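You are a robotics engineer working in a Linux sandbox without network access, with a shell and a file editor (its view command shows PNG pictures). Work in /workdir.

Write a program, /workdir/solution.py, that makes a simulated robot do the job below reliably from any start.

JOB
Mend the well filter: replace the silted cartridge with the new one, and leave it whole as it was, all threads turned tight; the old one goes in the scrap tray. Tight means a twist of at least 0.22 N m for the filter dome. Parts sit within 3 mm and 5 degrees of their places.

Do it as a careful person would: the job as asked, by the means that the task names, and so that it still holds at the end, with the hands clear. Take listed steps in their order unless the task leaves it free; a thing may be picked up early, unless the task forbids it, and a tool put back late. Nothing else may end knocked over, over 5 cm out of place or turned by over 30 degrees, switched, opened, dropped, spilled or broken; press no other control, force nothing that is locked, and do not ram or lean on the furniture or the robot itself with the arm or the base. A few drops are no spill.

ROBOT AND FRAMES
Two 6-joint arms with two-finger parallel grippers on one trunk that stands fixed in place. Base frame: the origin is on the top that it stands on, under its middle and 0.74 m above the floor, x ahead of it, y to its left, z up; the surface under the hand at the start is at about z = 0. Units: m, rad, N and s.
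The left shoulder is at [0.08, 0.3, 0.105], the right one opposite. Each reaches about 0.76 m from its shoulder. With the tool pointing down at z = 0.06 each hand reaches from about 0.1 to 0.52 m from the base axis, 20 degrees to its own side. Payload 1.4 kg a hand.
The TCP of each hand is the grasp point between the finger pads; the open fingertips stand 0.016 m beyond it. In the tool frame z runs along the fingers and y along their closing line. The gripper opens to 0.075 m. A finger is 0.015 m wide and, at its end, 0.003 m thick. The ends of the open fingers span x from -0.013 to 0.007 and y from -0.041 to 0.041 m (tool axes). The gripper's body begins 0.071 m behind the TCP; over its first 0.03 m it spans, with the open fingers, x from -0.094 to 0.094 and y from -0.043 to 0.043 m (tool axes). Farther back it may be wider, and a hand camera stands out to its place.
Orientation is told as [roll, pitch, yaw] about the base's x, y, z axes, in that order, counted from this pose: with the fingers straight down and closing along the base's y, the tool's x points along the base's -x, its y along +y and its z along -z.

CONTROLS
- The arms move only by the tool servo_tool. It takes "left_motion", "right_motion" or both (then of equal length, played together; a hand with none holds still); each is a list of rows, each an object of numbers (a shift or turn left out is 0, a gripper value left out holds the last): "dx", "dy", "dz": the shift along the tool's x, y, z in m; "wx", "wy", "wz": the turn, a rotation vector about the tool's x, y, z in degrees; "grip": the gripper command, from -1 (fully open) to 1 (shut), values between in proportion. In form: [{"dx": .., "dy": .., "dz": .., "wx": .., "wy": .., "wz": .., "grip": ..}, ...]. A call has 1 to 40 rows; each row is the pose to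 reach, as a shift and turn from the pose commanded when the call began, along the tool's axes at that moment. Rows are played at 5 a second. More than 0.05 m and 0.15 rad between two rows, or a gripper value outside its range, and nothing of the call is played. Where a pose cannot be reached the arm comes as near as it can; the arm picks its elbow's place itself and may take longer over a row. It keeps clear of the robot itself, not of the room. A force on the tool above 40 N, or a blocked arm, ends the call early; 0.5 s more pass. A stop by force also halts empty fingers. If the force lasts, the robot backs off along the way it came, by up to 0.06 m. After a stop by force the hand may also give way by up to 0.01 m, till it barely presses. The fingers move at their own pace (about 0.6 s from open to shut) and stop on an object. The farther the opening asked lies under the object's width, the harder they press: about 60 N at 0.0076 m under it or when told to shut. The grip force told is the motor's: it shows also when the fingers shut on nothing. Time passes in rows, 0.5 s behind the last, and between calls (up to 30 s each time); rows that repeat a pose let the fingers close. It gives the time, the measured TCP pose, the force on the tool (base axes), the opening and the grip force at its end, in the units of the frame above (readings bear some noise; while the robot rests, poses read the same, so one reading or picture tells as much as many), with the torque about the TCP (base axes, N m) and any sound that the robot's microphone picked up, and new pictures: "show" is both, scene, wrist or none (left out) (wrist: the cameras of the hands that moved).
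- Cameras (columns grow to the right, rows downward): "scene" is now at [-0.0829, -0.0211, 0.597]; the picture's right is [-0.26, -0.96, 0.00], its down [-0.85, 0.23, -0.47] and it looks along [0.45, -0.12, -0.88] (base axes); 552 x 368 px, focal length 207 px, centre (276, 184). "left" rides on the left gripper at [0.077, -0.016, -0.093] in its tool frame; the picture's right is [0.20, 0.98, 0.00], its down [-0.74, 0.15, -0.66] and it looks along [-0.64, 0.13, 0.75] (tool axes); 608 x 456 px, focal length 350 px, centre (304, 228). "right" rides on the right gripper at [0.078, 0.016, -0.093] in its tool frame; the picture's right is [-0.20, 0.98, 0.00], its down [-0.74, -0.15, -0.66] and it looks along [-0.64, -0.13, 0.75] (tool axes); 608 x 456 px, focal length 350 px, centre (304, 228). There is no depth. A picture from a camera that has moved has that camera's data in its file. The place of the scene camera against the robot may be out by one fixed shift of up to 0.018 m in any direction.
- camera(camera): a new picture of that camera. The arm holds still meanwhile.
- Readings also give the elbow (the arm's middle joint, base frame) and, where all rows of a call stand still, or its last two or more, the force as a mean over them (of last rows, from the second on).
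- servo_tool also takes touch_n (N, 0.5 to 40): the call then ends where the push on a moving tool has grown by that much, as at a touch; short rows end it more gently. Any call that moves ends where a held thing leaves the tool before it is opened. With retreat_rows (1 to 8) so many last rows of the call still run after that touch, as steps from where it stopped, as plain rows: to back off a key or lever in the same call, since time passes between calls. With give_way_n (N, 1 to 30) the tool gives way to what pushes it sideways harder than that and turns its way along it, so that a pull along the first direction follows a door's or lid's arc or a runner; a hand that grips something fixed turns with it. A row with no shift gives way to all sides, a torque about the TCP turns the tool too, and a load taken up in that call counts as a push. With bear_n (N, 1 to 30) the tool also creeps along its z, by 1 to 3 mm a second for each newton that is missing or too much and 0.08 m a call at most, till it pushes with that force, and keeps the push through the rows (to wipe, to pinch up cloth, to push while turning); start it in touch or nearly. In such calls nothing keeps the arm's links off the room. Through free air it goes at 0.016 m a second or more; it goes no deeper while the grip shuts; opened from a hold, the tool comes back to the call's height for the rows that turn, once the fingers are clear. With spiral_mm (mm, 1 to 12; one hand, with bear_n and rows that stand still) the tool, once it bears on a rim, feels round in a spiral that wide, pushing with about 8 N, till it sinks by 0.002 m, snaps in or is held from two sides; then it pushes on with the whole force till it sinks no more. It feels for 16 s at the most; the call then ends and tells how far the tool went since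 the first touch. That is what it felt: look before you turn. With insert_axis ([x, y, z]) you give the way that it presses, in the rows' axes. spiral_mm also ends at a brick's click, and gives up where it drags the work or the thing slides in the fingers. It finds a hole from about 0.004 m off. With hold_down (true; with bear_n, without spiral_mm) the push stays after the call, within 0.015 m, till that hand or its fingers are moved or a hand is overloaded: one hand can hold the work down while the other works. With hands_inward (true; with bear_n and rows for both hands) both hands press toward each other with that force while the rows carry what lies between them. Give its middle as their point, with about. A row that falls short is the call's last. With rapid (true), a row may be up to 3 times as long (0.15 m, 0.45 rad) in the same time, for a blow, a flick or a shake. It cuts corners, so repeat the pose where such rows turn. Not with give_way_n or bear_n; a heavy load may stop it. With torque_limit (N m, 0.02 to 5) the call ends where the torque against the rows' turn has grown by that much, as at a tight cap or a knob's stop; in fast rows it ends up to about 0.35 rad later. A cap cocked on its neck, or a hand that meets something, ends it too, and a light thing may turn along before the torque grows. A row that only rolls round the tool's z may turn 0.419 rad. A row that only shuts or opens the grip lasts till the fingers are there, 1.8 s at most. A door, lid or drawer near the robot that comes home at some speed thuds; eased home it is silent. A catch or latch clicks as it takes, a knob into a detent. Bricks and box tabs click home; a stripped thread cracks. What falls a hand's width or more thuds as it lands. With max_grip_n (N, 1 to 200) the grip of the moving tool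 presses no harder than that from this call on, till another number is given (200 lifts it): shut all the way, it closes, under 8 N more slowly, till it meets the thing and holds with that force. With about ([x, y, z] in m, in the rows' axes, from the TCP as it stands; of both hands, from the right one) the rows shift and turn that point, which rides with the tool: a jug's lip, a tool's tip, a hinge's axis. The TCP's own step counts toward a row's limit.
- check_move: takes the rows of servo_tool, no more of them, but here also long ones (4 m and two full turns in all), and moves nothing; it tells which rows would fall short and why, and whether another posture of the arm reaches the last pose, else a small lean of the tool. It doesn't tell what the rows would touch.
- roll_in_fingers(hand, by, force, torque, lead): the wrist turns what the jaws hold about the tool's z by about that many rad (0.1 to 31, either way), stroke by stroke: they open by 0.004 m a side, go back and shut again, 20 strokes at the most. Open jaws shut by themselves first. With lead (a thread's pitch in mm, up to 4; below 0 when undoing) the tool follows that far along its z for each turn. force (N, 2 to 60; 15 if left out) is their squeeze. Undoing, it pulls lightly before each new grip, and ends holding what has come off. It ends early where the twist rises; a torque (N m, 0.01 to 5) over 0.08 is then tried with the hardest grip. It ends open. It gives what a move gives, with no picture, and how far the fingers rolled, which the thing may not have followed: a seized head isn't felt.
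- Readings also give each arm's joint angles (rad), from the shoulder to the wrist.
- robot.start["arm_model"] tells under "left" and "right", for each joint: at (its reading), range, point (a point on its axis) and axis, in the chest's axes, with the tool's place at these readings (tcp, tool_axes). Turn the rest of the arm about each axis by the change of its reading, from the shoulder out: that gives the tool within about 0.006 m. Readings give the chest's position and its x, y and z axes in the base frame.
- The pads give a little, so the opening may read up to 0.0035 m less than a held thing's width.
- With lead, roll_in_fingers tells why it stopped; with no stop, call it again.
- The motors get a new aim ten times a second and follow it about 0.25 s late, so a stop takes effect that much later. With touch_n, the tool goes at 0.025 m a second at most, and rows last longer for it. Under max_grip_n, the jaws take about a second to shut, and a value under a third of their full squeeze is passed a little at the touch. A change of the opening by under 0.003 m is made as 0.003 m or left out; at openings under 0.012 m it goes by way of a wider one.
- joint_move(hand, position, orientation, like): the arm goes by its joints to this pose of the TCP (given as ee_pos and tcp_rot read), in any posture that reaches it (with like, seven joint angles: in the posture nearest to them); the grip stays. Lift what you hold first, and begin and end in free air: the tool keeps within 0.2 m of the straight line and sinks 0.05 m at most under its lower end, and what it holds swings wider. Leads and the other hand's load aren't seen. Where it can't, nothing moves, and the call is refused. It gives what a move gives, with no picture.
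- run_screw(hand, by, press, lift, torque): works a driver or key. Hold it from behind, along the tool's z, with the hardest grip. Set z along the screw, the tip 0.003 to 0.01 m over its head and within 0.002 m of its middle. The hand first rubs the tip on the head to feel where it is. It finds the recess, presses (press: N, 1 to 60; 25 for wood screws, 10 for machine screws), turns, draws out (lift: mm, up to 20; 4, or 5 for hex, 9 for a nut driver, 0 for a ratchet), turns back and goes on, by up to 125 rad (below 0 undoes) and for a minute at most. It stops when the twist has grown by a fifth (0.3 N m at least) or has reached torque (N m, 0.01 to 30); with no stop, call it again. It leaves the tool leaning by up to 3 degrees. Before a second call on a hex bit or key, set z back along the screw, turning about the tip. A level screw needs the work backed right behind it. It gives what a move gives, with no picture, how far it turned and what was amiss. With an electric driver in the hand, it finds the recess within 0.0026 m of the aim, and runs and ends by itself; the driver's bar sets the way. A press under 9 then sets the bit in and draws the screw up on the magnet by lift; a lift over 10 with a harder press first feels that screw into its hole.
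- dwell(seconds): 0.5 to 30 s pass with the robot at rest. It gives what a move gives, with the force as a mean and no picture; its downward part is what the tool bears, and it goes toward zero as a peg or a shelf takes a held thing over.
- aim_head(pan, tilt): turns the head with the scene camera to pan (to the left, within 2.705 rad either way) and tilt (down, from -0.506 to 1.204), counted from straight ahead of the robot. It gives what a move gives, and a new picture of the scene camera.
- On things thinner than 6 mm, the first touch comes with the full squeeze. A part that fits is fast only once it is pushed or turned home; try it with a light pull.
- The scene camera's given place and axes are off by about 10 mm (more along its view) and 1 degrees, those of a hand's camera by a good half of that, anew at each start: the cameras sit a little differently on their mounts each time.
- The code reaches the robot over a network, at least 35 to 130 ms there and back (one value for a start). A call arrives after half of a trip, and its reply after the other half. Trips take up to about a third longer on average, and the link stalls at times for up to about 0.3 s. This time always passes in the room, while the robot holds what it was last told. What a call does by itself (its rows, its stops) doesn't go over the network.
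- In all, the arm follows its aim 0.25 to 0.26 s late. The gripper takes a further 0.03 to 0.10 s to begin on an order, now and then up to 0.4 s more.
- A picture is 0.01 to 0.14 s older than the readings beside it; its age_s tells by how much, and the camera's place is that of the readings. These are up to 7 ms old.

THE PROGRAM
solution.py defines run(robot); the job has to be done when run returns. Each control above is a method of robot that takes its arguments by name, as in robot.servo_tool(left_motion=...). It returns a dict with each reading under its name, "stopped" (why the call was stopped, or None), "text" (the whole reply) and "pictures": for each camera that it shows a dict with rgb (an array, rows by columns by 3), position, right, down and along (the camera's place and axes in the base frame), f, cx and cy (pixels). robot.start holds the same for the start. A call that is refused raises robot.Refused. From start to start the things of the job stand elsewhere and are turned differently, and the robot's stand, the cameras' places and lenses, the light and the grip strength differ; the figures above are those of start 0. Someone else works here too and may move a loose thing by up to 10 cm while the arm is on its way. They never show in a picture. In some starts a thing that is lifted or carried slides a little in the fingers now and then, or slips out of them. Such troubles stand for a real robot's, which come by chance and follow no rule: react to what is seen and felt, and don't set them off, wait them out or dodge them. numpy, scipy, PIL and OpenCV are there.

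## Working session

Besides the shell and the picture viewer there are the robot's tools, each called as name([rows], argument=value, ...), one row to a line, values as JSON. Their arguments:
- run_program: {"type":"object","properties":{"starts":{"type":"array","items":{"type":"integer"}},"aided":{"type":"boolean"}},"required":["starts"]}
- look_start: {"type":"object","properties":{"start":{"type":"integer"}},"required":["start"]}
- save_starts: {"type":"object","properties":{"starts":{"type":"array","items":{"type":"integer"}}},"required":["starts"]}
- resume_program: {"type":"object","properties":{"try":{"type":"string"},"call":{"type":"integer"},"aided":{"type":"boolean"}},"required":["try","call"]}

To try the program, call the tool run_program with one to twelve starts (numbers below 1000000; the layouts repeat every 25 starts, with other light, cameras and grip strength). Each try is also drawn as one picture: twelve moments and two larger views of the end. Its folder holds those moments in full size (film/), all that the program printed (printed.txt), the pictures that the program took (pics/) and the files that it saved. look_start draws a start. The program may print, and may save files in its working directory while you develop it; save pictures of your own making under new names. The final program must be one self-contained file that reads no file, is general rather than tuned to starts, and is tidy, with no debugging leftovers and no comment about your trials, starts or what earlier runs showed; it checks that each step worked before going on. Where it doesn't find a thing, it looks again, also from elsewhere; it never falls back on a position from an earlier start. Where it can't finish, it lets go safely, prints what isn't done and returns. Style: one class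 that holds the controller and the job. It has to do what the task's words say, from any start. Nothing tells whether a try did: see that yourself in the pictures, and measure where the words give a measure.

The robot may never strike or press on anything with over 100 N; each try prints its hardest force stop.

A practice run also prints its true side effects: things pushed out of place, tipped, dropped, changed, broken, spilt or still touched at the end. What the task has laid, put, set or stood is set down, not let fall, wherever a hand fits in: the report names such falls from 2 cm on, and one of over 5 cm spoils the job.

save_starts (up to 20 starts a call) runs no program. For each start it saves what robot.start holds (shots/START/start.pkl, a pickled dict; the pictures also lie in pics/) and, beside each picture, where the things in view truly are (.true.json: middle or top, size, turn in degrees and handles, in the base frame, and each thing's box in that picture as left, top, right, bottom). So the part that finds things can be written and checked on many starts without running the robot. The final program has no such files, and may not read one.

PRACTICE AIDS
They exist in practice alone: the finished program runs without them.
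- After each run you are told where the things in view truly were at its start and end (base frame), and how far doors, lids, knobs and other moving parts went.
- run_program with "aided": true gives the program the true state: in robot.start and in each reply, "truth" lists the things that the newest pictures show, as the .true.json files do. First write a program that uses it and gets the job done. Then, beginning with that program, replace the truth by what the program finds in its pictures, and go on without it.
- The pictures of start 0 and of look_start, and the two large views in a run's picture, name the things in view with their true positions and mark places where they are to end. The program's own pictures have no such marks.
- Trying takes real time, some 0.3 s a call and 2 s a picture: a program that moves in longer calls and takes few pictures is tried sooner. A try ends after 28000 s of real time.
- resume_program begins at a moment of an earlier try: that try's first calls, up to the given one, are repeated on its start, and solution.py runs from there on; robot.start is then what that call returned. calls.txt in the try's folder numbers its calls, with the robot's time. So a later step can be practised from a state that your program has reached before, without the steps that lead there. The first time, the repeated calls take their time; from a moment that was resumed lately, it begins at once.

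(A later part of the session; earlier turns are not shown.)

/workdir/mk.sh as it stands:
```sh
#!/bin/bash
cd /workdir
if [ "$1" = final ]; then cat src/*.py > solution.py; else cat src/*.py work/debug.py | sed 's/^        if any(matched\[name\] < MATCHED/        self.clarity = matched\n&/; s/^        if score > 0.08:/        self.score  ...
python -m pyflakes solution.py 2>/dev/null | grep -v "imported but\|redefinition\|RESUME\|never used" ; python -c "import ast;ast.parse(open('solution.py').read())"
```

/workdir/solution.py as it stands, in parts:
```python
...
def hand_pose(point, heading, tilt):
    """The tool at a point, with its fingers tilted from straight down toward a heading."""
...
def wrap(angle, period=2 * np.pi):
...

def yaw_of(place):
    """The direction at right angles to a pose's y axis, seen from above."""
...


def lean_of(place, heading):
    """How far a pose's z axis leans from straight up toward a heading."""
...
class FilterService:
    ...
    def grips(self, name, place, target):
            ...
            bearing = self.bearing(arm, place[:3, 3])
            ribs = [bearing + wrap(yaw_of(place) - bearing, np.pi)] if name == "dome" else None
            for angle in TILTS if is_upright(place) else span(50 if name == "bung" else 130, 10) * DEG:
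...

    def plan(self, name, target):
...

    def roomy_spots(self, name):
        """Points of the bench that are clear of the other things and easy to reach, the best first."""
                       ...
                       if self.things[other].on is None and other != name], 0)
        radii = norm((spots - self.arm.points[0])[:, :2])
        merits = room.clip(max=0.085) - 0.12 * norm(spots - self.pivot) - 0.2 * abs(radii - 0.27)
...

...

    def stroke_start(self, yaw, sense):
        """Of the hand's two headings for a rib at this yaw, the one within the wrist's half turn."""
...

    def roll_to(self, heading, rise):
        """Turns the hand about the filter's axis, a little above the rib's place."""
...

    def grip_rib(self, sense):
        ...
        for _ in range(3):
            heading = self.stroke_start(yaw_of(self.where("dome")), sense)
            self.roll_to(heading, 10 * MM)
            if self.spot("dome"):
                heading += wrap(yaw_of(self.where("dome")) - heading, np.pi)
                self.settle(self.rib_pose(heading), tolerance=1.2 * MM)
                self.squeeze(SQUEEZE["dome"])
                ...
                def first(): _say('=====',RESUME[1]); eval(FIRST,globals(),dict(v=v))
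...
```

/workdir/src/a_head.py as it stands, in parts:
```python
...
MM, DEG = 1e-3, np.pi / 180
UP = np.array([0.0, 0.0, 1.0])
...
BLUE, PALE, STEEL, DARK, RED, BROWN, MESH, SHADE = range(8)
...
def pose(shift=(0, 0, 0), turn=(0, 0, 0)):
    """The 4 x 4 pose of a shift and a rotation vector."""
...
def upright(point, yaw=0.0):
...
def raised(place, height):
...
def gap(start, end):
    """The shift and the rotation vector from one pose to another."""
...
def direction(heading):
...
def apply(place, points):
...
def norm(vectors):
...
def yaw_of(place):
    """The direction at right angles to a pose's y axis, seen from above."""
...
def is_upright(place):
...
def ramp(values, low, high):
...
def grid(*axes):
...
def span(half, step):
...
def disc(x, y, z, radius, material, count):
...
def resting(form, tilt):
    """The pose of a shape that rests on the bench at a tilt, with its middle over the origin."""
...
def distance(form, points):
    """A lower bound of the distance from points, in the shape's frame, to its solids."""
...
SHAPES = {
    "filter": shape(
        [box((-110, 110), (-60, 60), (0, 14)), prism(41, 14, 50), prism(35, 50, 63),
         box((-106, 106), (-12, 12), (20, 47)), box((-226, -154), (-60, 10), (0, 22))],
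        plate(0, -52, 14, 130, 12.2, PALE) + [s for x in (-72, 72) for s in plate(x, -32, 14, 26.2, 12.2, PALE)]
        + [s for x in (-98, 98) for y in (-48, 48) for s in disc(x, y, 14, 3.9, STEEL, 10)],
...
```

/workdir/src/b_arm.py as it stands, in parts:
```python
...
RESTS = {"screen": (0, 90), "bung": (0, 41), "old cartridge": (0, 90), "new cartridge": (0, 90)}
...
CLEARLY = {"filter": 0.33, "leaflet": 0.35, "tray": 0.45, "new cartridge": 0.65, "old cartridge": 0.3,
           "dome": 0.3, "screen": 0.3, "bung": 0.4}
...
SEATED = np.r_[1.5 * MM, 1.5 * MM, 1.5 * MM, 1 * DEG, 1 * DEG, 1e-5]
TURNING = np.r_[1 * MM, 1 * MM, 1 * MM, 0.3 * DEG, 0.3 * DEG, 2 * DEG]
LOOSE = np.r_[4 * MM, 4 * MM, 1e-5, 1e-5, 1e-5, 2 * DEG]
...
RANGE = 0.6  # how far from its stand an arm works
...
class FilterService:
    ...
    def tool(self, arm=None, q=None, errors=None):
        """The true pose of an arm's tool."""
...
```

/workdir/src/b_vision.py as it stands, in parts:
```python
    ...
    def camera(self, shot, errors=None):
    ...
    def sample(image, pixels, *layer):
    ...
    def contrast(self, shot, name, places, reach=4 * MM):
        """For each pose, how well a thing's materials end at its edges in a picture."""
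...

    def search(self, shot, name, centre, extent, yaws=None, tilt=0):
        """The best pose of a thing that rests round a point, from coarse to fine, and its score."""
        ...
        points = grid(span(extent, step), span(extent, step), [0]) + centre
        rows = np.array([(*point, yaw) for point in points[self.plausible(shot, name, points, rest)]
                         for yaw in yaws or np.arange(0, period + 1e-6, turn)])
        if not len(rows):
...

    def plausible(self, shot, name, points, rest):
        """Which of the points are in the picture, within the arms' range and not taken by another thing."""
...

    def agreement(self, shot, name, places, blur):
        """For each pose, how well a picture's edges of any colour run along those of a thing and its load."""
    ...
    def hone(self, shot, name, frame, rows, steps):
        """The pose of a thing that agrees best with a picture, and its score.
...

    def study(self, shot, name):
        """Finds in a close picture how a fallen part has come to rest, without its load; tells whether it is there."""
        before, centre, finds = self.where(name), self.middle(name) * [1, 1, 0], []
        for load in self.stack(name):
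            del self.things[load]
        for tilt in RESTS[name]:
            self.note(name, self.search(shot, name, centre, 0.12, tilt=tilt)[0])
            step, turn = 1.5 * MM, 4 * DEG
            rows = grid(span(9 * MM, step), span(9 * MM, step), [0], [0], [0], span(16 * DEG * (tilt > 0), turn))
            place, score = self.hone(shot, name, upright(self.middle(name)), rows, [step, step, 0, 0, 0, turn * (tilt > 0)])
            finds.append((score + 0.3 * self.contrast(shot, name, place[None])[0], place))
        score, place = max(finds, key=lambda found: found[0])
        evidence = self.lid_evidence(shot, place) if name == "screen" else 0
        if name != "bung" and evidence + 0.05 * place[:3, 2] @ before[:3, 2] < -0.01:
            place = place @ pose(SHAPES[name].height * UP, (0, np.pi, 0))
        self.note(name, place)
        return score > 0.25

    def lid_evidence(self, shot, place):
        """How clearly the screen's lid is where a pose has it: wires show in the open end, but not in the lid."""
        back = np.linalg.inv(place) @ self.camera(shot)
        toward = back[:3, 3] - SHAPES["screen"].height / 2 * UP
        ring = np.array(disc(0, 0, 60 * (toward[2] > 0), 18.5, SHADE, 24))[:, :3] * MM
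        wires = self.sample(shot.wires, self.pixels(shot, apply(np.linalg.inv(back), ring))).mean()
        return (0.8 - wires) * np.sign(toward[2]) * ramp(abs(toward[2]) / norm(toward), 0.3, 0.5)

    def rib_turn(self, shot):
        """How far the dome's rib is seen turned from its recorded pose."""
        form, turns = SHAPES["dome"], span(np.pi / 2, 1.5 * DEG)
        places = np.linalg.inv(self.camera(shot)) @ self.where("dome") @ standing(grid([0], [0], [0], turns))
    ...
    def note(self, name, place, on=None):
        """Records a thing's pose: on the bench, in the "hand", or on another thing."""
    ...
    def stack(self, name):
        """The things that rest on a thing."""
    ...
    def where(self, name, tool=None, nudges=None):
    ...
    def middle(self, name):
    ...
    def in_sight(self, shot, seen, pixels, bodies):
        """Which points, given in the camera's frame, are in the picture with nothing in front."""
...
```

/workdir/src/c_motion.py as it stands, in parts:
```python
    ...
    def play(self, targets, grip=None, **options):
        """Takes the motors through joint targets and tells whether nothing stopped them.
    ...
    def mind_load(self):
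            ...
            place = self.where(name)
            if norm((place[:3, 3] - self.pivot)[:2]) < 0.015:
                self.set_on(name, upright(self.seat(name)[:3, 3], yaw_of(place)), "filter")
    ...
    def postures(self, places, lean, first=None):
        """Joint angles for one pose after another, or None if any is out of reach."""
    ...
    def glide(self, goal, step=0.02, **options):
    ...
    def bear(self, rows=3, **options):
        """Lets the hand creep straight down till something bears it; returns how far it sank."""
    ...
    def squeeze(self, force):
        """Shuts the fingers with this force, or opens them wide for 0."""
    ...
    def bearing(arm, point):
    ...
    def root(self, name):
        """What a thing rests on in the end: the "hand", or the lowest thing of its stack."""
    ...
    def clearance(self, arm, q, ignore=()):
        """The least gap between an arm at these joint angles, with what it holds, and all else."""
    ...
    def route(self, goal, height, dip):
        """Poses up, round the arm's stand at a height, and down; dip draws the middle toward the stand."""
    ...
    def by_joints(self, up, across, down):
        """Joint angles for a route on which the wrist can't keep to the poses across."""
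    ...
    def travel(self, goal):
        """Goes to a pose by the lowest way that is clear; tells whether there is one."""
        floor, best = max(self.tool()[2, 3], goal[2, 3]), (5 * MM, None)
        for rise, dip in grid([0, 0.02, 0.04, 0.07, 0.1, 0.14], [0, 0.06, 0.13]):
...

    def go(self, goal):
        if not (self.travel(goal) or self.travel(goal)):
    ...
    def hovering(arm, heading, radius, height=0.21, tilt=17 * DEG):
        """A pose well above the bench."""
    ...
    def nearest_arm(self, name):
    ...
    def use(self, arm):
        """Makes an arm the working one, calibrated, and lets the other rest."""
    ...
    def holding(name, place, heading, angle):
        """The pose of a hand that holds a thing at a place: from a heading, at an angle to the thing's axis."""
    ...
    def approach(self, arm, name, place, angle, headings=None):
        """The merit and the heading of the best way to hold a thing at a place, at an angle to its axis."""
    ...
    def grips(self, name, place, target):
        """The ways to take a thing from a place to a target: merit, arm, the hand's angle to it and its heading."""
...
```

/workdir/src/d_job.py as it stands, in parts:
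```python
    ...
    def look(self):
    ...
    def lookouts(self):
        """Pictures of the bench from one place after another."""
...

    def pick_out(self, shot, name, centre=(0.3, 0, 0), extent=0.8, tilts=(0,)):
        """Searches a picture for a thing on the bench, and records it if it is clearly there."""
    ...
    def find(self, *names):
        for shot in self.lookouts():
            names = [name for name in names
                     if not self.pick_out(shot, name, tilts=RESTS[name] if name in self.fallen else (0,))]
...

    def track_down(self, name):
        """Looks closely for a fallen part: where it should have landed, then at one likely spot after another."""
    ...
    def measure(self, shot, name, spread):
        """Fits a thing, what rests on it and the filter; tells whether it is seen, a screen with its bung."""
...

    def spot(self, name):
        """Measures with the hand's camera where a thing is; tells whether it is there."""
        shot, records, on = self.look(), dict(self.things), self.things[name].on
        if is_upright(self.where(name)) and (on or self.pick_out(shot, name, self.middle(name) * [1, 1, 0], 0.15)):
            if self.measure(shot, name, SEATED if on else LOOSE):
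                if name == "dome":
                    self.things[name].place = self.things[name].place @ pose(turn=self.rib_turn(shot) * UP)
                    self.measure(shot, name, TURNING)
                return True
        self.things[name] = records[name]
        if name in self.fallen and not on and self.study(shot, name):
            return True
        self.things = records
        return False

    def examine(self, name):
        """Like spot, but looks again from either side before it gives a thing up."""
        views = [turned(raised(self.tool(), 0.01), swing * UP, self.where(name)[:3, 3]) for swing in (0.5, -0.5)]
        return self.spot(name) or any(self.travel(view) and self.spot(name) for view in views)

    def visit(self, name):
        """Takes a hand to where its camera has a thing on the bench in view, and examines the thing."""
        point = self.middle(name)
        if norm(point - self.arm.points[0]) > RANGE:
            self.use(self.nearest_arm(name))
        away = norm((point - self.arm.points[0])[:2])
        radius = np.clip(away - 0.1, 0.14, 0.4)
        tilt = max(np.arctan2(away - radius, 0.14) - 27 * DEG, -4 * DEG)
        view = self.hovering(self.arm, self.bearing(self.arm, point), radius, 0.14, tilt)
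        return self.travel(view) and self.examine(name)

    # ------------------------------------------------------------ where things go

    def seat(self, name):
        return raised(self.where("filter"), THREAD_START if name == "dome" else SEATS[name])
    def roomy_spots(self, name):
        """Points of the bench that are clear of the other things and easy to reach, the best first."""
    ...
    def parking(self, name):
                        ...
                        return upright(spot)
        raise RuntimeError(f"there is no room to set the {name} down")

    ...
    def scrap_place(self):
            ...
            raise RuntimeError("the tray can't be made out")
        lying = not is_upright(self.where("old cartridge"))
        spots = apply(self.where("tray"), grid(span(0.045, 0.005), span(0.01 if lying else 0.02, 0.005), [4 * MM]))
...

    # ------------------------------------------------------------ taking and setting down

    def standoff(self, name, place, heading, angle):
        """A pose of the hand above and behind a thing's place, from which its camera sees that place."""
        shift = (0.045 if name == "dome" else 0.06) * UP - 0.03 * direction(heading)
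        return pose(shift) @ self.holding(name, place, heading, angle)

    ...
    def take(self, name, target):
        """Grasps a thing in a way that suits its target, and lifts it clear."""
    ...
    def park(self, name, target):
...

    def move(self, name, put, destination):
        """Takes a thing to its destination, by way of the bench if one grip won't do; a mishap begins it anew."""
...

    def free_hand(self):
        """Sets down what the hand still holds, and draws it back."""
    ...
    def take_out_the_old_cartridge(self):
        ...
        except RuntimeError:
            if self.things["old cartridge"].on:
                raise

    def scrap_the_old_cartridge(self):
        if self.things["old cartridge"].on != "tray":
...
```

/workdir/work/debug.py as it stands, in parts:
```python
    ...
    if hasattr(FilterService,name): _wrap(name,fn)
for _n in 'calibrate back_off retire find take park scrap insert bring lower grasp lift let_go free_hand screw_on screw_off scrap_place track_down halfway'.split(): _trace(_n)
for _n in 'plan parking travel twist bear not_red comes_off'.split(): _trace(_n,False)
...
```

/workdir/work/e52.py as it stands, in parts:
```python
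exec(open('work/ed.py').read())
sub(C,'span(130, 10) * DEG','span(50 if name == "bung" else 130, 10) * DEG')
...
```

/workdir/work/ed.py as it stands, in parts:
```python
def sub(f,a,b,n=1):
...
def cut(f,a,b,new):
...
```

```bash
cd /workdir && cp -r src work/src_046 && cat > work/e1.py <<'E'
exec(open('work/ed.py').read())
# travel: the way down must not collide; the way across needs no more room than its end has
cut(C,"        floor, best = max(self.tool()[2, 3], goal[2, 3]), (5 * MM, None)","    def go(self",'''        floor, ways = max(self.tool()[2, 3], goal[2, 3]), []
        for rise, dip in grid([0, 0.02, 0.04, 0.07, 0.1, 0.14], [0, 0.06, 0.13]):
            up, across, down = self.route(goal, floor + rise, dip)
            targets = self.postures(up + across + down, 25 * DEG) or self.by_joints(up, across, down)
            if targets is not None:
                rooms = [self.clearance(self.arm, q) for q in targets[len(up) - 1:]]
                room = min(rooms[:-len(down)])
                if min(rooms) > -2 * MM and room > min(rooms[-1] - 2 * MM, 5 * MM):
                    ways.append((room - 0.05 * rise, targets + targets[-1:]))
                    if room > 18 * MM:
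                        break
        return bool(ways) and self.play(max(ways, key=lambda way: way[0])[1])

''')
sub(C,'''            if norm((place[:3, 3] - self.pivot)[:2]) < 0.015:''','''            if norm((place[:3, 3] - self.pivot)[:2]) < 0.015:''')
# search prefilter only where it is asked for
sub(V,"def search(self, shot, name, centre, extent, yaws=None, tilt=0):","def search(self, shot, name, centre, extent, yaws=None, tilt=0, choosy=False):")
sub(V,'''        rows = np.array([(*point, yaw) for point in points[self.plausible(shot, name, points, rest)]
                         for yaw in yaws or np.arange(0, period + 1e-6, turn)])''','''        points = points[self.plausible(shot, name, points + apply(rest, form.corners).mean(0), choosy)]
        rows = np.array([(*point, yaw) for point in points for yaw in yaws or np.arange(0, period + 1e-6, turn)])''')
cut(V,"    def plausible(self","    def agreement(",'''    def plausible(self, shot, name, points, choosy):
        """At which points a thing's middle would be in the picture, within the arms' range and not in another thing.

        A choosy search also wants it in plain sight, of the right colour, and off the arms' stands and the decoys.
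        """
        form, view = SHAPES[name], np.linalg.inv(self.camera(shot))
        seen, others = apply(view, points), [other for other in self.things if other not in (name, "tray")]
        pixels, away = self.pixels(shot, seen), np.min([norm(points - arm.points[0]) for arm in self.arms], 0)
        free = (seen[:, 2] > 0.04) & (abs(pixels - shot.centre) < shot.centre).all(1) & (away < RANGE + form.radius)
        for other in others:
            if self.things[other].on is None:
                feet = apply(np.linalg.inv(self.where(other)), points * [1, 1, 0])
                free &= distance(SHAPES[other], feet) > 5 * MM
        if choosy:
            likely = shot.maps[form.material[-1]] * cv2.erode(shot.open, np.ones((15, 15)))
            free &= (away > 0.16) & (self.sample(likely, pixels) > 0.2)
            free &= self.in_sight(shot, seen, pixels, [(other, view @ self.where(other)) for other in others])
            for decoy in self.decoys:
                free &= norm((points - decoy)[:, :2]) > 0.03
        return free

''')
cut(V,"    def study(self","    def rib_turn(",'''    def study(self, shot, name):
        """Finds in a close picture how a fallen part has come to rest, without its load; tells whether it is there."""
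        centre, step, finds = self.middle(name) * [1, 1, 0], 1.5 * MM, []
        for load in self.stack(name):
            del self.things[load]
        for tilt in RESTS[name]:
            self.note(name, self.search(shot, name, centre, 0.12, tilt=tilt, choosy=True)[0])
            turn = 4 * DEG if tilt else 0
            rows = grid(span(9 * MM, step), span(9 * MM, step), [0], [0], [0], span(4 * turn, 4 * DEG))
            place, score = self.hone(shot, name, upright(self.middle(name)), rows, [step, step, 0, 0, 0, turn])
            finds.append((score + 0.3 * self.contrast(shot, name, place[None])[0], place))
        score, place = max(finds, key=lambda found: found[0])
        self.note(name, place)
        return score > 0.25

    def tell_ends(self, shot, name, before):
        """Records a fallen part the right way round: as before, unless wires show which end of the screen is open."""
        form, place = SHAPES[name], self.where(name)
        evidence = 0.05 * place[:3, 2] @ before[:3, 2]
        if name == "screen":
            eye = np.linalg.inv(place) @ self.camera(shot)
            toward = eye[:3, 3] - form.height / 2 * UP
            ring = np.array(disc(0, 0, 60 * (toward[2] > 0), 18.5, SHADE, 24))[:, :3] * MM
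            wires = self.sample(shot.wires, self.pixels(shot, apply(np.linalg.inv(eye), ring))).mean()
            evidence += (0.8 - wires) * np.sign(toward[2]) * ramp(abs(toward[2]) / norm(toward), 0.3, 0.5)
        if evidence < -0.01 and name != "bung" and not self.stack(name):
            self.note(name, place @ pose(form.height * UP, (0, np.pi, 0)))

''')
cut(D,"    def pick_out(self","    def track_down(",'''    def pick_out(self, shot, name, centre=(0.3, 0, 0), extent=0.8, fallen=False):
        """Searches a picture for a thing on the bench, and records it if it is clearly there."""
        yaws, tilts = [yaw_of(self.where(name))] if name == "dome" else None, RESTS[name] if fallen else [0]
        finds = [self.search(shot, name, centre, extent, yaws, tilt, fallen) for tilt in tilts]
        place, score = max(finds, key=lambda found: found[1])
        if score > CLEARLY[name]:
            self.note(name, place)
        return score > CLEARLY[name]

    def find(self, *names):
        for shot in self.lookouts():
            names = [name for name in names if not self.pick_out(shot, name, fallen=name in self.fallen)]
            if not names:
                return
        raise RuntimeError(f"the {names[0]} is nowhere to be seen")

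''')
cut(D,"    def spot(self","    def examine(",'''    def spot(self, name):
        """Measures with the hand's camera where a thing is; tells whether it is there."""
        shot, records, before, on = self.look(), dict(self.things), self.where(name), self.things[name].on
        fallen = name in self.fallen and not on
        seen = (is_upright(before) and (on or self.pick_out(shot, name, before[:3, 3] * [1, 1, 0], 0.15))
                and self.measure(shot, name, SEATED if on else LOOSE))
        if fallen and not seen:
            self.things[name] = records[name]
            seen = self.study(shot, name)
        if not seen:
            self.things = records
        elif fallen:
            self.tell_ends(shot, name, before)
        elif name == "dome":
            self.things[name].place = self.things[name].place @ pose(turn=self.rib_turn(shot) * UP)
            self.measure(shot, name, TURNING)
        return seen

''')
cut(D,"    def visit(self","    # ------------------------------------------------------------ where things go",'''    def visit(self, name):
        """Takes a hand to where its camera has a thing on the bench in view, and examines the thing."""
        point = self.middle(name)
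        for arm in sorted(self.arms, key=lambda arm: arm is not self.arm):
            away = norm(point - arm.points[0])
            radius = np.clip(away - 0.1, 0.14, 0.4)
            tilt = max(np.arctan2(away - radius, 0.14) - 27 * DEG, -4 * DEG)
            if away < RANGE:
                self.use(arm)
                if self.travel(self.hovering(arm, self.bearing(arm, point), radius, 0.14, tilt)):
                    return self.examine(name)
        return False

''')
cut(D,"        for shot in self.lookouts():\n            if name != spare","        raise RuntimeError(f\"there is no room",'''        for count, shot in enumerate(self.lookouts()):
            if name != spare and self.things[spare].on is None:
                self.pick_out(shot, spare, self.where(spare)[:3, 3], 0.15)
            for spot in filter(self.bare, self.roomy_spots(name)):
                if self.approach(self.arm, name, upright(spot), 20 * DEG)[0] > (8 * MM if count < 3 else 0):
                    return upright(spot)
''')
cut(D,'''        lying = not is_upright(self.where("old cartridge"))''',"    # ------------------------------------------------------------ taking and",'''        tilt = 0 if is_upright(self.where("old cartridge")) else np.pi / 2
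        spots = apply(self.where("tray"), grid(*(span(half, 0.005) for half in (0.045, 0.02)), [4 * MM]))
        foot = self.nearest_arm("tray").points[0]
        radii = norm(spots - foot)
        spot = spots[np.argmin(abs(radii - radii.clip(0.21, 0.42)) + 0.3 * norm(spots - spots.mean(0)))]
        return upright(spot, np.arctan2(*(spot - foot)[1::-1])) @ resting(SHAPES["old cartridge"], tilt)

''')
sub(D,'''        shift = (0.045 if name == "dome" else 0.06) * UP - 0.03 * direction(heading)
''','''        back = 0.03 * ramp(norm((place[:3, 3] - self.arm.points[0])[:2]), 0.12, 0.17)
        shift = (0.045 if name == "dome" else 0.06) * UP - back * direction(heading)
''')
cut(D,"    def move(self","    def free_hand(",'''    def roll_out(self, name):
        """Rolls a lying part away from what hems it in, under the shut fingertips."""
        place, form = self.where(name), SHAPES[name]
        for side in (0.03, -0.03, 0.045, -0.045):
            there = place @ pose((0, side, 0))
            for _, arm, angle, heading in sorted(self.grips(name, there, there), key=lambda option: -option[0])[:1]:
                self.use(arm)
                self.squeeze(20)
                start = self.holding(name, place @ pose((0, -side / 3, 0)), heading, angle)
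                self.go(raised(start, form.radius + 0.03))
                self.bear(10)
                self.glide(pose(1.7 * gap(place, there)[0]) @ self.tool(), 3 * MM, bear_n=8)
                self.note(name, there)
                self.glide(raised(self.tool(), 0.03))
                return self.squeeze(0)

    def carry(self, name, put, target):
        """Takes a thing to a target, by way of the bench if one grip won't do."""
        for _ in range(4):
            place = self.where(name)
            if self.grips(name, place, target):
                break
            if abs(place[2, 2]) < 0.1 and not self.grips(name, place, place):
                self.roll_out(name)
            else:
                halfway = self.halfway(name)
                self.take(name, halfway)
                self.park(name, halfway)
        self.take(name, target)
        put(name, target)

    def move(self, name, put, destination):
        """Takes a thing to its destination; a mishap begins it anew, with the thing taken to have fallen."""
        mishap = None
        for _ in range(6):
            try:
                if mishap:
                    print(f"Trying again, because {mishap}.")
                    self.fallen |= {name} & set(RESTS)
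                    self.free_hand()
                if name in self.fallen and self.root(name) != "filter":
                    self.track_down(name)
                if self.things[name].on != "tray":
                    self.carry(name, put, destination())
                return
            except RuntimeError as trouble:
                mishap = trouble
        raise mishap

''')
sub(D,'''            if self.things["old cartridge"].on:
                raise
''','''            if self.things["old cartridge"].on:
                raise
            self.free_hand()
''')
sub('work/debug.py',''',f"ev {v.lid_evidence(shot,P):.2f}" if name=='screen' else \'\'''','')
sub('work/debug.py',"track_down halfway'","track_down halfway roll_out'")
E
python work/e1.py && ./mk.sh && grep -n "lid_evidence" -r src work/debug.py; grep -n "study" runs/046_start121/log.txt | head -3 | cut -c1-60;  grep -n "study" runs/046_start112/log.txt | head -5 | cut -c1-60; grep "=====" runs/046_start1{21,12,09}/log.txt
```

```text
261:179   study old cartridge True [0.14, 0.4] [  28.3 -278.
281:189   study old cartridge True [0.15, 0.54] [  31.1 -274
301:199   study old cartridge True [0.18, 0.54] [  32.5 -275
241:164   study old cartridge False [0.12, 0.1] [ 258.2 -169
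246:166   study old cartridge False [0.06, 0.04] [ 252.1 -33
251:168   study old cartridge False [0.06, 0.15] [ 298.5 -19
258:171   study old cartridge True [0.14, 0.39] [161.1  73. 
278:181   study old cartridge True [0.14, 0.58] [164.7  76. 
runs/046_start121/log.txt:0 ===== survey_the_bench
runs/046_start121/log.txt:19 ===== unscrew_the_dome
runs/046_start121/log.txt:74 ===== set_the_dome_aside
runs/046_start121/log.txt:108 ===== set_the_screen_aside
runs/046_start121/log.txt:135 ===== take_out_the_old_cartridge
runs/046_start121/log.txt:222 ===== fit_the_new_cartridge
runs/046_start112/log.txt:0 ===== survey_the_bench
runs/046_start112/log.txt:21 ===== unscrew_the_dome
runs/046_start112/log.txt:78 ===== set_the_dome_aside
runs/046_start112/log.txt:110 ===== set_the_screen_aside
runs/046_start112/log.txt:141 ===== take_out_the_old_cartridge
runs/046_start112/log.txt:214 ===== fit_the_new_cartridge
runs/046_start112/log.txt:404 ===== refit_the_screen
runs/046_start112/log.txt:434 ===== refit_the_bung
runs/046_start109/log.txt:0 ===== survey_the_bench
runs/046_start109/log.txt:21 ===== unscrew_the_dome
runs/046_start109/log.txt:84 ===== set_the_dome_aside
runs/046_start109/log.txt:115 ===== set_the_screen_aside
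runs/046_start109/log.txt:145 ===== take_out_the_old_cartridge
runs/046_start109/log.txt:212 ===== fit_the_new_cartridge
```

```bash
cd /workdir && cat > work/e2.py <<'E'
exec(open('work/ed.py').read())
sub(V,"points + apply(rest, form.corners).mean(0), choosy)]","points + apply(rest, form.corners)[:, 2].mean() * UP, choosy)]")
cut(D,"    def roll_out(self","    def carry(",'''    def roll_out(self, name):
        """Rolls a lying part away from what hems it in, under the shut fingertips."""
        place, top = self.where(name), self.middle(name) + SHAPES[name].radius * UP
        for shift in np.outer([0.03, -0.03, 0.045, -0.045], place[:3, 1]):
            there = pose(shift) @ place
            options = self.grips(name, there, there)
            if options:
                _, arm, angle, heading = max(options, key=lambda option: option[0])
                self.use(arm)
                self.squeeze(20)
                self.go(hand_pose(top - shift / 3 + 0.03 * UP, heading, angle - lean_of(place, heading)))
                self.bear(10)
                self.glide(pose(1.7 * shift) @ self.tool(), 3 * MM, bear_n=8)
                self.note(name, there)
                return self.free_hand()

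''')
E
python work/e2.py && ./mk.sh 046_start121 take_out_the_old_cartridge && echo "LOOK=179; FALLEN=['old cartridge']; FIRST='v.take_out_the_old_cartridge.__func__(v) if 0 else v.scrap_the_old_cartridge()'; LAST='take_out_the_old_cartridge'" >> solution.py; sed -n 172,182p runs/046_start121/calls.txt | cut -c1-100
```

```text
172 341.7 s servo_tool
173 342.7 s servo_tool
174 343.7 s servo_tool
175 347.0 s servo_tool
176 347.1 s camera
177 347.5 s camera
178 349.2 s servo_tool
179 349.3 s camera
180 351.5 s servo_tool
181 351.6 s camera
182 353.4 s aim_head
```

resume_program(try="046_start121", call=178, aided=true)

```text
start 121: the program ran to its end; ended at 534 s after 102 calls; force stops 0; side effects: none; picture: runs/047_start121/film.png
truly, at the start (base frame, m): new cartridge middle [0.124, -0.012, 0.035], turned 46.0 degrees; wire screen middle [0.25, 0.1, 0.071], turned -90.0 degrees; filter dome middle [0.25, 0.1, 0.102], turned -90.0 degrees; scrap top [0.27, -0.29, 0.004], turned -90.0 degrees; scrap tray middle [0.27, -0.29, 0.018], turned -90.0 degrees; leaflet middle [0.536, 0.077, 0.133], turned -85.0 degrees; seal grease box middle [0.665, -0.64, 0.028], turned -75.0 degrees
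truly, at the end (base frame, m): new cartridge middle [0.124, -0.012, 0.035], turned 46.0 degrees; wire screen middle [0.132, 0.098, 0.031], turned -100.0 degrees; sealing bung middle [0.131, 0.099, 0.066], turned -100.0 degrees; filter dome middle [0.351, 0.378, 0.049], turned 17.0 degrees; silted cartridge middle [0.27, -0.319, 0.028], turned 87.0 degrees; scrap top [0.27, -0.312, 0.004], turned -90.0 degrees; scrap tray middle [0.27, -0.312, 0.018], turned -90.0 degrees; leaflet middle [0.536, 0.077, 0.133], turned -85.0 degrees
Trying again, because there is no clear way for the arm.
Trying again, because the old cartridge isn't where it was set down.
calls 280 real 644
```

```bash
cd /workdir && sed 's/  */ /g; s/\[ /[/g; s/ \]/]/g; s/old cartridge/old/g' runs/047_start121/log.txt | grep -v "search" | cut -c1-175 | head -120
```

```text
178 ===== take_out_the_old_cartridge
178 TRACK_DOWN old [398s]
179 t=351 r n=5 [-47.2 -396.9 139.5] yaw 2 tilt 1.0 F [1 0 2] Mz 0.05 w 0.0749 
180 fit True {'filter': 0.0, 'tray': 0.94} tool [0. 0.2 0.2] moved [-0.8 -1.2 -0.] err[-3.2 -1.6 -0.5] tilt 0.0/0 dyaw 1 true 0
181 not_red -> 0.001
182 t=353 r n=5 [-49.4 -396.6 140.6] yaw 3 tilt 3.2 F [-2 -1 -1] Mz 0.05 w 0.0749 
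183 study old True [0.08, 0.41] [27.4 -278.5 24.] axis [-10. 0.3 0.] err[-7.5 -5.4 1.] tilt 90.0/90
183 SCRAP_PLACE [406s]
184 t=356 r n=5 [-47. -396. 140.] yaw 3 tilt 0.6 F [3 -1 2] Mz -0.01 w 0.0749 
185 fit True {'filter': 0.0, 'tray': 0.95} tool [0.4 0. -0.2] moved [-1.7 0.2 0.] err[-2.2 -1.4 -0.5] tilt 0.0/0 dyaw 1 true 0
185 scrap_place -> @[230.4 -291.3 28.]
185 ROLL_OUT old [410s]
186 t=363 r n=4 max_grip_n=20 [-47.1 -396.1 139.9] yaw 4 tilt 0.2 F [4 0 1] Mz 0.02 w 0.0 
187 t=366 r n=13 [28. -266.5 77.8] yaw -2 tilt 10.0 F [2 -1 3] Mz 0.02 w 0.0 
188 t=369 r n=10 bear_n=8 [28.2 -265.8 61.] yaw -2 tilt 10.0 F [3 1 13] Mz 0.05 w 0.0 
188 bear -> 0.017
189 t=373 r n=17 bear_n=8 [26.9 -316.6 54.9] yaw -3 tilt 9.9 F [5 3 1] Mz -0.03 w 0.0 
189 FREE_HAND [430s]
190 t=374 r n=2 [27. -317.6 54.4] yaw -3 tilt 9.9 F [-3 0 -3] Mz -0.08 w 0.0746 
191 t=375 r n=2 [30.3 -316.5 82.5] yaw -3 tilt 10.9 F [0 1 -4] Mz -0.04 w 0.0746 
191 HALFWAY old [433s]
192 parking -> @[227.5 -76.9 0.]
192 halfway -> @[274.5 -205.5 0.]
192 TAKE old @[274.5 -205.5 0.] [437s]
192 plan -> (right -0.873 6.254)
192 travel -> False
192 travel -> False
192 FREE_HAND [440s]
193 t=382 r n=2 [28.3 -317.6 83.4] yaw -3 tilt 10.4 F [1 1 -2] Mz -0.06 w 0.0746 
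194 t=383 r n=2 [29.9 -315.7 114.1] yaw -2 tilt 11.0 F [1 -1 -3] Mz 0.01 w 0.0746 
194 TRACK_DOWN old [445s]
195 t=386 r n=10 [-49.5 -397.1 140.6] yaw 3 tilt 1.2 F [4 1 3] Mz -0.03 w 0.0746 
196 fit True {'filter': 0.0, 'tray': 0.93} tool [0.3 0.2 -0.1] moved [-1.4 -1.6 0.] err[-3.5 -1.2 -0.5] tilt 0.0/0 dyaw 0 true 0
197 not_red -> 0.002
198 t=389 r n=8 [-62.4 -347.4 140.5] yaw 23 tilt 7.9 F [1 1 3] Mz 0.04 w 0.0746 
199 study old False [0.04, 0.12] [36.6 -188.2 24.] axis [-0.2 -10. 0.] err[-20. -27.6 0.] tilt 90.0/90
200 t=393 r n=13 [-28.8 -401.9 150.7] yaw 52 tilt 7.6 F [-3 1 -4] Mz -0.07 w 0.0746 
201 study old False [0.14, 0.22] [56.4 -192.2 24.] axis [-5.5 -8.3 0.] err[-0.5 -31.6 0.] tilt 90.0/90
202 t=398 r n=21 [-65.5 -283.8 150.6] yaw -5 tilt 8.6 F [3 0 2] Mz 0.05 w 0.0746 
203 study old False [0.1, 0.07] [28.6 -187. 34.4] axis [0. 0. 10.] err[-27.9 -25.8 11.] tilt 0.0/90
203 FIND old [465s]
205 t=403 r n=12 [-16.5 -229.6 139.6] yaw 45 tilt 8.5 F [2 1 3] Mz -0.05 w 0.0746 
206 study old True [0.18, 0.65] [53.9 -161.5 24.] axis [-9.8 1.8 0.] err[-3.2 -0.2 0.] tilt 90.0/90
206 SCRAP_PLACE [472s]
207 t=407 r n=12 [-46.3 -409.9 139.9] yaw -2 tilt 1.3 F [4 0 3] Mz -0.07 w 0.0746 
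208 fit True {'filter': 0.0, 'tray': 0.85} tool [0.5 0.1 -0.1] moved [-2.2 -0.8 0.] err[-3. -2. -0.5] tilt 0.0/0 dyaw 0 true 0
208 scrap_place -> @[229.5 -309.2 28.]
208 HALFWAY old [478s]
209 parking -> @[247.5 -97. 0.]
209 halfway -> @[217.7 -114.2 24.]
209 TAKE old @[217.7 -114.2 24.] [486s]
209 plan -> (left -1.396 6.100)
209 RETIRE [486s]
210 t=418 r n=13 [101.9 -402. 211.] yaw -0 tilt 17.1 F [-3 -1 -3] Mz 0.07 w 0.0746 
211 t=424 l n=27 [1.6 -155.9 85.5] yaw -10 tilt 9.6 F [4 -6 2] Mz -0.11 w 0.0749 
212 study old True [0.25, 0.68] [54.3 -160.2 24.] axis [-9.8 2.1 0.] err[-2.8 1.1 0.] tilt 90.0/90
213 t=426 l n=2 [31.1 -156.3 67.1] yaw -11 tilt 10.3 F [-5 8 -2] Mz 0.07 w 0.0749 
213 GRASP old @[279.2 -52.3 24.] [502s]
214 t=427 l n=5 touch_n=10 [31.9 -156.8 52.3] yaw -12 tilt 10.1 F [-1 2 2] Mz 0.06 w 0.0749 
215 t=429 l n=5 touch_n=10 [30.5 -153.8 37.1] yaw -12 tilt 10.0 F [0 -3 1] Mz 0.08 w 0.0749 
216 t=430 l n=5 touch_n=10 [32.5 -156.2 25.] yaw -12 tilt 10.3 F [-1 0 3] Mz 0.07 w 0.0749 
217 t=431 l n=1 [30.8 -154.6 22.1] yaw -12 tilt 9.8 F [0 -1 2] Mz -0.09 w 0.0749 
218 t=432 l n=2 [30.7 -155.4 24.4] yaw -12 tilt 9.8 F [-4 6 -1] Mz -0.03 w 0.0749 
219 t=434 l n=4 max_grip_n=45 [30.3 -154.7 24.4] yaw -12 tilt 9.8 F [-4 7 0] Mz -0.04 w 0.0474 
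219 LIFT old @[336. -64.3 24.] None [512s]
220 t=436 l n=5 [30.3 -154.6 33.5] yaw -12 tilt 9.8 F [0 0 -4] Mz -0.06 w 0.0474 <old err[-2.8 0.2 0.2] tilt 90.1/90>
221 t=438 l n=5 [30.3 -154.4 49.] yaw -12 tilt 9.8 F [1 -1 -5] Mz -0.05 w 0.0474 <old err[-2.8 0.4 0.6] tilt 90.1/90>
221 PARK old @[217.7 -114.2 24.] [517s]
221 BRING old @[217.7 -114.2 24.] [517s]
222 inhand old 0.38 slid [-1.8 1.2 2.9] -1.9 was err[-2.8 0.4 0.6] tilt 90.1/90 now err[-0.3 1.1 -1.2] tilt 92.0/90
223 t=445 l n=28 [23.3 -188. 54.4] yaw -150 tilt 7.9 F [0 0 2] Mz 0.08 w 0.0474 <old err[-1.5 -0.7 -2.7] tilt 90.0/88>
224 inhand old 0.42 slid [-0. 0. -0.] -0.0 was err[-1.5 -0.7 -2.7] tilt 90.0/88 now err[-1.5 -0.7 -2.7] tilt 90.0/88
224 bring -> (3.665 shot)
224 LOWER old @[217.7 -114.2 24.] 3.665 [529s]
225 t=447 l n=3 [21.6 -186.3 46.5] yaw -150 tilt 7.9 F [0 0 2] Mz 0.07 w 0.0474 <old err[-1.2 -1. -2.6] tilt 90.0/88>
226 t=448 l n=2 [22.4 -185.8 44.9] yaw -150 tilt 7.9 F [1 -2 2] Mz 0.07 w 0.0474 <old err[-0.4 -0.5 -2.2] tilt 90.0/88>
227 t=449 l n=2 [23.6 -187.4 46.1] yaw -150 tilt 8.0 F [-5 9 -1] Mz 0.04 w 0.0474 <old err[-0.2 -0.1 -2.] tilt 90.1/88>
228 t=450 l n=2 [21.7 -185.1 43.4] yaw -150 tilt 7.9 F [6 -10 0] Mz 0.06 w 0.0474 <old err[-1.2 -0.8 -1.7] tilt 90.0/88>
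229 t=451 l n=2 [22.1 -186.8 45.7] yaw -150 tilt 7.9 F [1 -1 -4] Mz 0.07 w 0.0474 <old err[-0.8 -0.5 -1.3] tilt 90.0/88>
230 t=452 l n=4 touch_n=10 [21.9 -185.2 37.2] yaw -150 tilt 7.9 F [-2 4 -2] Mz 0.1 w 0.0474 <old err[-0.9 0.1 -1.9] tilt 90.0/88>
231 t=454 l n=4 touch_n=10 [22.5 -186.5 29.5] yaw -150 tilt 7.9 F [0 1 1] Mz 0.03 w 0.0474 <old err[-1.3 -0.2 -2.6] tilt 90.0/88>
232 t=455 l n=5 bear_n=8 [22.5 -185.8 22.8] yaw -150 tilt 7.9 F [3 -3 11] Mz 0.02 w 0.0474 <old err[-1.3 -0.5 -4.3] tilt 90.0/90>
232 bear -> 0.007
232 LET_GO old @[217.7 -114.2 24.] None [540s]
233 t=457 l n=2 [22.9 -185.6 24.2] yaw -150 tilt 7.9 F [0 0 0] Mz -0.04 w 0.0749 
234 t=459 l n=7 [24.4 -188.1 36.8] yaw -150 tilt 7.9 F [-2 4 -3] Mz 0.05 w 0.0749 
235 t=462 l n=10 [21.8 -183.7 62.8] yaw -150 tilt 7.9 F [0 -1 -4] Mz -0.03 w 0.0749 
236 t=463 l n=2 [50. -169. 82.3] yaw -150 tilt 7.9 F [-2 4 -3] Mz 0.03 w 0.0749 
237 study old True [0.19, 0.71] [7. -210. 24.] axis [8.6 5. 0.] err[0.1 -0.7 0.] tilt 90.0/90
237 TAKE old @[229.5 -309.2 28.] [551s]
237 plan -> (right 1.745 0.526)
237 RETIRE [552s]
238 t=473 l n=40 [109.9 168.1 205.5] yaw -13 tilt 15.5 F [6 0 5] Mz -0.07 w 0.0749 
239 t=475 l n=5 [99.1 192.5 205.7] yaw -0 tilt 16.2 F [2 0 1] Mz -0.08 w 0.0749 
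240 t=479 r n=19 [0.1 -212.4 83.3] yaw 30 tilt 10.1 F [1 0 2] Mz 0.05 w 0.0746 
241 study old True [0.29, 0.64] [5.3 -211. 24.] axis [-8.7 -5. 0.] err[-2.6 -2.3 0.] tilt 90.0/90
242 t=481 r n=2 [26.2 -201.9 63.8] yaw 30 tilt 9.9 F [-4 -2 -2] Mz -0.04 w 0.0746 
242 GRASP old @[273.7 -96.2 24.] [570s]
243 t=483 r n=7 touch_n=10 [26.3 -200.7 45.9] yaw 31 tilt 9.9 F [1 -1 3] Mz -0.03 w 0.0746 
244 t=485 r n=8 touch_n=10 [24.9 -198.7 23.8] yaw 30 tilt 10.1 F [1 0 3] Mz 0.09 w 0.0746 
245 t=486 r n=1 [25.5 -199.6 23.5] yaw 30 tilt 10.2 F [-2 -3 -2] Mz -0.06 w 0.0746 
246 t=488 r n=4 max_grip_n=45 [26.5 -200.3 24.1] yaw 30 tilt 10.2 F [-1 -2 0] Mz -0.01 w 0.0474 
246 LIFT old @[223.5 -125.3 24.] None [578s]
247 t=489 r n=3 [28. -199.8 30.6] yaw 30 tilt 10.0 F [0 -1 -3] Mz 0.02 w 0.0474 <old err[-2.2 -0.1 -0.4] tilt 90.2/90>
248 t=491 r n=4 [25.1 -200.2 39.1] yaw 30 tilt 10.3 F [1 0 -4] Mz 0.01 w 0.0474 <old err[-3. 1.3 0.] tilt 89.9/90>
249 t=492 r n=4 [26. -200.6 48.4] yaw 30 tilt 10.3 F [0 0 -4] Mz 0.02 w 0.0474 <old err[-2.1 -0. 0.3] tilt 89.9/90>
249 PARK old @[229.5 -309.2 28.] [584s]
249 BRING old @[229.5 -309.2 28.] [584s]
250 inhand old 0.22 slid [-0.3 -1.2 0.9] -0.5 was err[-2.1 -0. 0.3] tilt 89.9/90 now err[-1.1 -0.8 -0.7] tilt 89.4/90
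251 t=497 r n=16 [40.1 -417. 72.6] yaw -4 tilt 9.6 F [0 0 2] Mz -0.06 w 0.0474 <old err[-1.4 0.7 -1.3] tilt 90.1/90>
252 inhand old 0.29 slid [0.4 0. -0.4] -0.1 was err[-1.4 0.7 -1.3] tilt 90.1/90 now err[-1.8 0.7 -1.] tilt 90.0/90
252 bring -> (-0.054 shot)
252 fit True {'tray': 0.98} tool [-0.5 -0.3 1.] moved [0.9 1.1 -0.] err[-2.1 -0.9 -0.5] tilt 0.0/0 dyaw 0 true 0
252 not_red -> 0.000
252 LOWER old @[229.5 -309.2 28.] -0.054 [595s]
253 t=499 r n=2 [38.7 -413.9 65.] yaw -3 tilt 9.4 F [2 -1 1] Mz 0.05 w 0.0474 <old err[-2.3 -0.3 -0.5] tilt 90.3/91>
254 t=500 r n=2 [40. -416.1 66.4] yaw -4 tilt 10.0 F [3 0 -1] Mz 0.06 w 0.0474 <old err[-1.9 -1.3 0.7] tilt 89.6/90>
255 t=501 r n=2 [40.8 -416.1 67.1] yaw -4 tilt 10.2 F [-2 0 -4] Mz 0.07 w 0.0474 <old err[-2.1 -1.3 0.3] tilt 89.4/90>
256 t=502 r n=2 [40.8 -416.5 67.1] yaw -4 tilt 10.2 F [1 0 -2] Mz 0.07 w 0.0474 <old err[-2.1 -1.6 0.3] tilt 89.4/90>
257 t=503 r n=2 [39.2 -416.6 67.6] yaw -4 tilt 10.4 F [6 1 0] Mz 0.01 w 0.0474 <old err[-1.7 -1.6 -0.3] tilt 89.2/90>
```

```bash
cd /workdir && cat > work/e3.py <<'E'
exec(open('work/ed.py').read())
cut(D,"    def roomy_spots(self","        radii = norm((spots - self.arm.points[0])[:, :2])",'''    def room(self, name, points):
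        """How far points are from all else that stands on the bench; loose things get a wider berth."""
        return np.min([distance(SHAPES[other], apply(np.linalg.inv(self.where(other)), points))
                       - (0.03 if other != "filter" else 0) for other in self.things
                       if self.things[other].on is None and other != name], 0)

    def roomy_spots(self, name):
        """Points of the bench that are clear of the other things and easy to reach, the best first."""
        spots = apply(self.where("filter"), grid(span(0.36, 0.02), span(0.16, 0.02), [0]))
        room = self.room(name, spots + 0.01 * UP)
''')
cut(D,"    def roll_out(self","    def carry(",'''    def roll_out(self, name):
        """Rolls a lying part away from what hems it in, under the shut fingertips."""
        place, middle = self.where(name), self.middle(name)
        shift = max(np.outer([0.03, -0.03], place[:3, 1]), key=lambda side: self.room(name, middle[None] + side)[0])
        there = pose(shift) @ place
        self.note(name, there)
        arm, angle, heading = self.plan(name, there)
        self.note(name, place)
        self.use(arm)
        self.squeeze(20)
        self.go(hand_pose(middle - shift / 3 + (SHAPES[name].radius + 0.03) * UP, heading, angle - lean_of(place, heading)))
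        self.bear(10)
        self.glide(pose(1.7 * shift) @ self.tool(), 3 * MM, bear_n=8)
        self.note(name, there)
        self.free_hand()

''')
cut(D,'''        tilt = 0 if is_upright(self.where("old cartridge")) else np.pi / 2''',"    # ------------------------------------------------------------ taking and",'''        arm, now = self.nearest_arm("tray"), self.where("old cartridge")
        spots = apply(self.where("tray"), grid(span(0.045, 0.005), span(0.02, 0.005), [4 * MM]))
        radii = norm(spots - arm.points[0])
        spot = spots[np.argmin(abs(radii - radii.clip(0.21, 0.42)) + 0.3 * norm(spots - spots.mean(0)))]
        tilt = 0 if is_upright(now) else np.copysign(np.pi / 2, lean_of(now, self.bearing(arm, now[:3, 3])))
        return upright(spot, self.bearing(arm, spot)) @ resting(SHAPES["old cartridge"], tilt)

''')
E
python work/e3.py && ./mk.sh 046_start121 take_out_the_old_cartridge && echo "LOOK=179; FALLEN=['old cartridge']; FIRST='v.scrap_the_old_cartridge()'; LAST='take_out_the_old_cartridge'" >> solution.py
```

```text
(no output)
```

resume_program(try="046_start121", call=178, aided=true)

```text
start 121: the program ran to its end; ended at 419 s after 55 calls; force stops 0; side effects: wf silted was dropped, not set down; picture: runs/048_start121/film.png
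truly, at the start (base frame, m): new cartridge middle [0.124, -0.012, 0.035], turned 46.0 degrees; wire screen middle [0.25, 0.1, 0.071], turned -90.0 degrees; filter dome middle [0.25, 0.1, 0.102], turned -90.0 degrees; scrap top [0.27, -0.29, 0.004], turned -90.0 degrees; scrap tray middle [0.27, -0.29, 0.018], turned -90.0 degrees; leaflet middle [0.536, 0.077, 0.133], turned -85.0 degrees; seal grease box middle [0.665, -0.64, 0.028], turned -75.0 degrees
truly, at the end (base frame, m): new cartridge middle [0.124, -0.012, 0.035], turned 46.0 degrees; wire screen middle [0.132, 0.098, 0.031], turned -100.0 degrees; sealing bung middle [0.131, 0.099, 0.066], turned -100.0 degrees; filter dome middle [0.351, 0.378, 0.049], turned 17.0 degrees; silted cartridge middle [0.285, -0.173, 0.023], turned 90.0 degrees; scrap top [0.27, -0.291, 0.004], turned -90.0 degrees; scrap tray middle [0.27, -0.291, 0.018], turned -90.0 degrees; leaflet middle [0.536, 0.077, 0.133], turned -85.0 degrees
Trying again, because no hand can take the old cartridge where it has to go.
Trying again, because no hand can take the old cartridge where it has to go.
Trying again, because no hand can take the old cartridge where it has to go.
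Trying again, because no hand can take the old cartridge where it has to go.
Trying again, because no hand can take the old cartridge where it has to go.
Stopped, because no hand can take the old cartridge where it has to go. Not done: take out the old cartridge, <lambda>, <lambda>, <lambda>, <lambda>, <lambda>, scrap the old cartridge
calls 233 real 107
```

```bash
cd /workdir && cat > work/e4.py <<'E'
exec(open('work/ed.py').read())
cut(D,"    def roll_out(self","    def carry(",'''    def roll_out(self, name):
        """Rolls a lying part away from what hems it in, under the shut fingertips."""
        place, middle = self.where(name), self.middle(name)
        shift = max(np.outer([0.035, -0.035], place[:3, 1]), key=lambda side: self.room(name, middle[None] + side)[0])
        self.use(self.nearest_arm(name))
        heading = align(yaw_of(place), self.bearing(self.arm, middle))
        self.squeeze(20)
        self.go(hand_pose(middle - shift / 3 + (SHAPES[name].radius + 0.03) * UP, heading, 5 * DEG))
        self.bear(10)
        self.glide(pose(1.6 * shift) @ self.tool(), 3 * MM, bear_n=8)
        self.note(name, pose(shift) @ place)
        self.free_hand()
        self.track_down(name)

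''')
sub(A,'''def yaw_of(place):''','''def align(yaw, near):
    """Of the two headings along a line with this yaw, the one nearer to a given one."""
    return near + wrap(yaw - near, np.pi)


def yaw_of(place):''')
sub(C,"[bearing + wrap(yaw_of(place) - bearing, np.pi)]","[align(yaw_of(place), bearing)]")
cut(D,"    def stroke_start(self","    def roll_to(","")
sub(D,'''            heading = self.stroke_start(yaw_of(self.where("dome")), sense)
''','''            heading = align(yaw_of(self.where("dome")), self.bearing(self.arm, self.pivot) - sense * 15 * DEG)
''')
sub(D,'''                heading += wrap(yaw_of(self.where("dome")) - heading, np.pi)
''','''                heading = align(yaw_of(self.where("dome")), heading)
''')
E
python work/e4.py && ./mk.sh 046_start121 take_out_the_old_cartridge && echo "LOOK=179; FALLEN=['old cartridge']; FIRST='v.scrap_the_old_cartridge()'; LAST='take_out_the_old_cartridge'" >> solution.py
```

```text
(no output)
```

resume_program(try="046_start121", call=178, aided=true)

```text
start 121: the program ran to its end; ended at 441 s after 58 calls; force stops 0; side effects: none; picture: runs/049_start121/film.png
truly, at the start (base frame, m): new cartridge middle [0.124, -0.012, 0.035], turned 46.0 degrees; wire screen middle [0.25, 0.1, 0.071], turned -90.0 degrees; filter dome middle [0.25, 0.1, 0.102], turned -90.0 degrees; scrap top [0.27, -0.29, 0.004], turned -90.0 degrees; scrap tray middle [0.27, -0.29, 0.018], turned -90.0 degrees; leaflet middle [0.536, 0.077, 0.133], turned -85.0 degrees; seal grease box middle [0.665, -0.64, 0.028], turned -75.0 degrees
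truly, at the end (base frame, m): new cartridge middle [0.124, -0.012, 0.035], turned 46.0 degrees; wire screen middle [0.132, 0.098, 0.031], turned -100.0 degrees; sealing bung middle [0.131, 0.099, 0.066], turned -100.0 degrees; filter dome middle [0.351, 0.378, 0.049], turned 17.0 degrees; silted cartridge middle [0.267, -0.289, 0.028], turned 91.0 degrees; scrap tray middle [0.271, -0.302, 0.018], turned -92.0 degrees; leaflet middle [0.536, 0.077, 0.133], turned -85.0 degrees
Trying again, because the old cartridge isn't where it was set down.
calls 236 real 116
```

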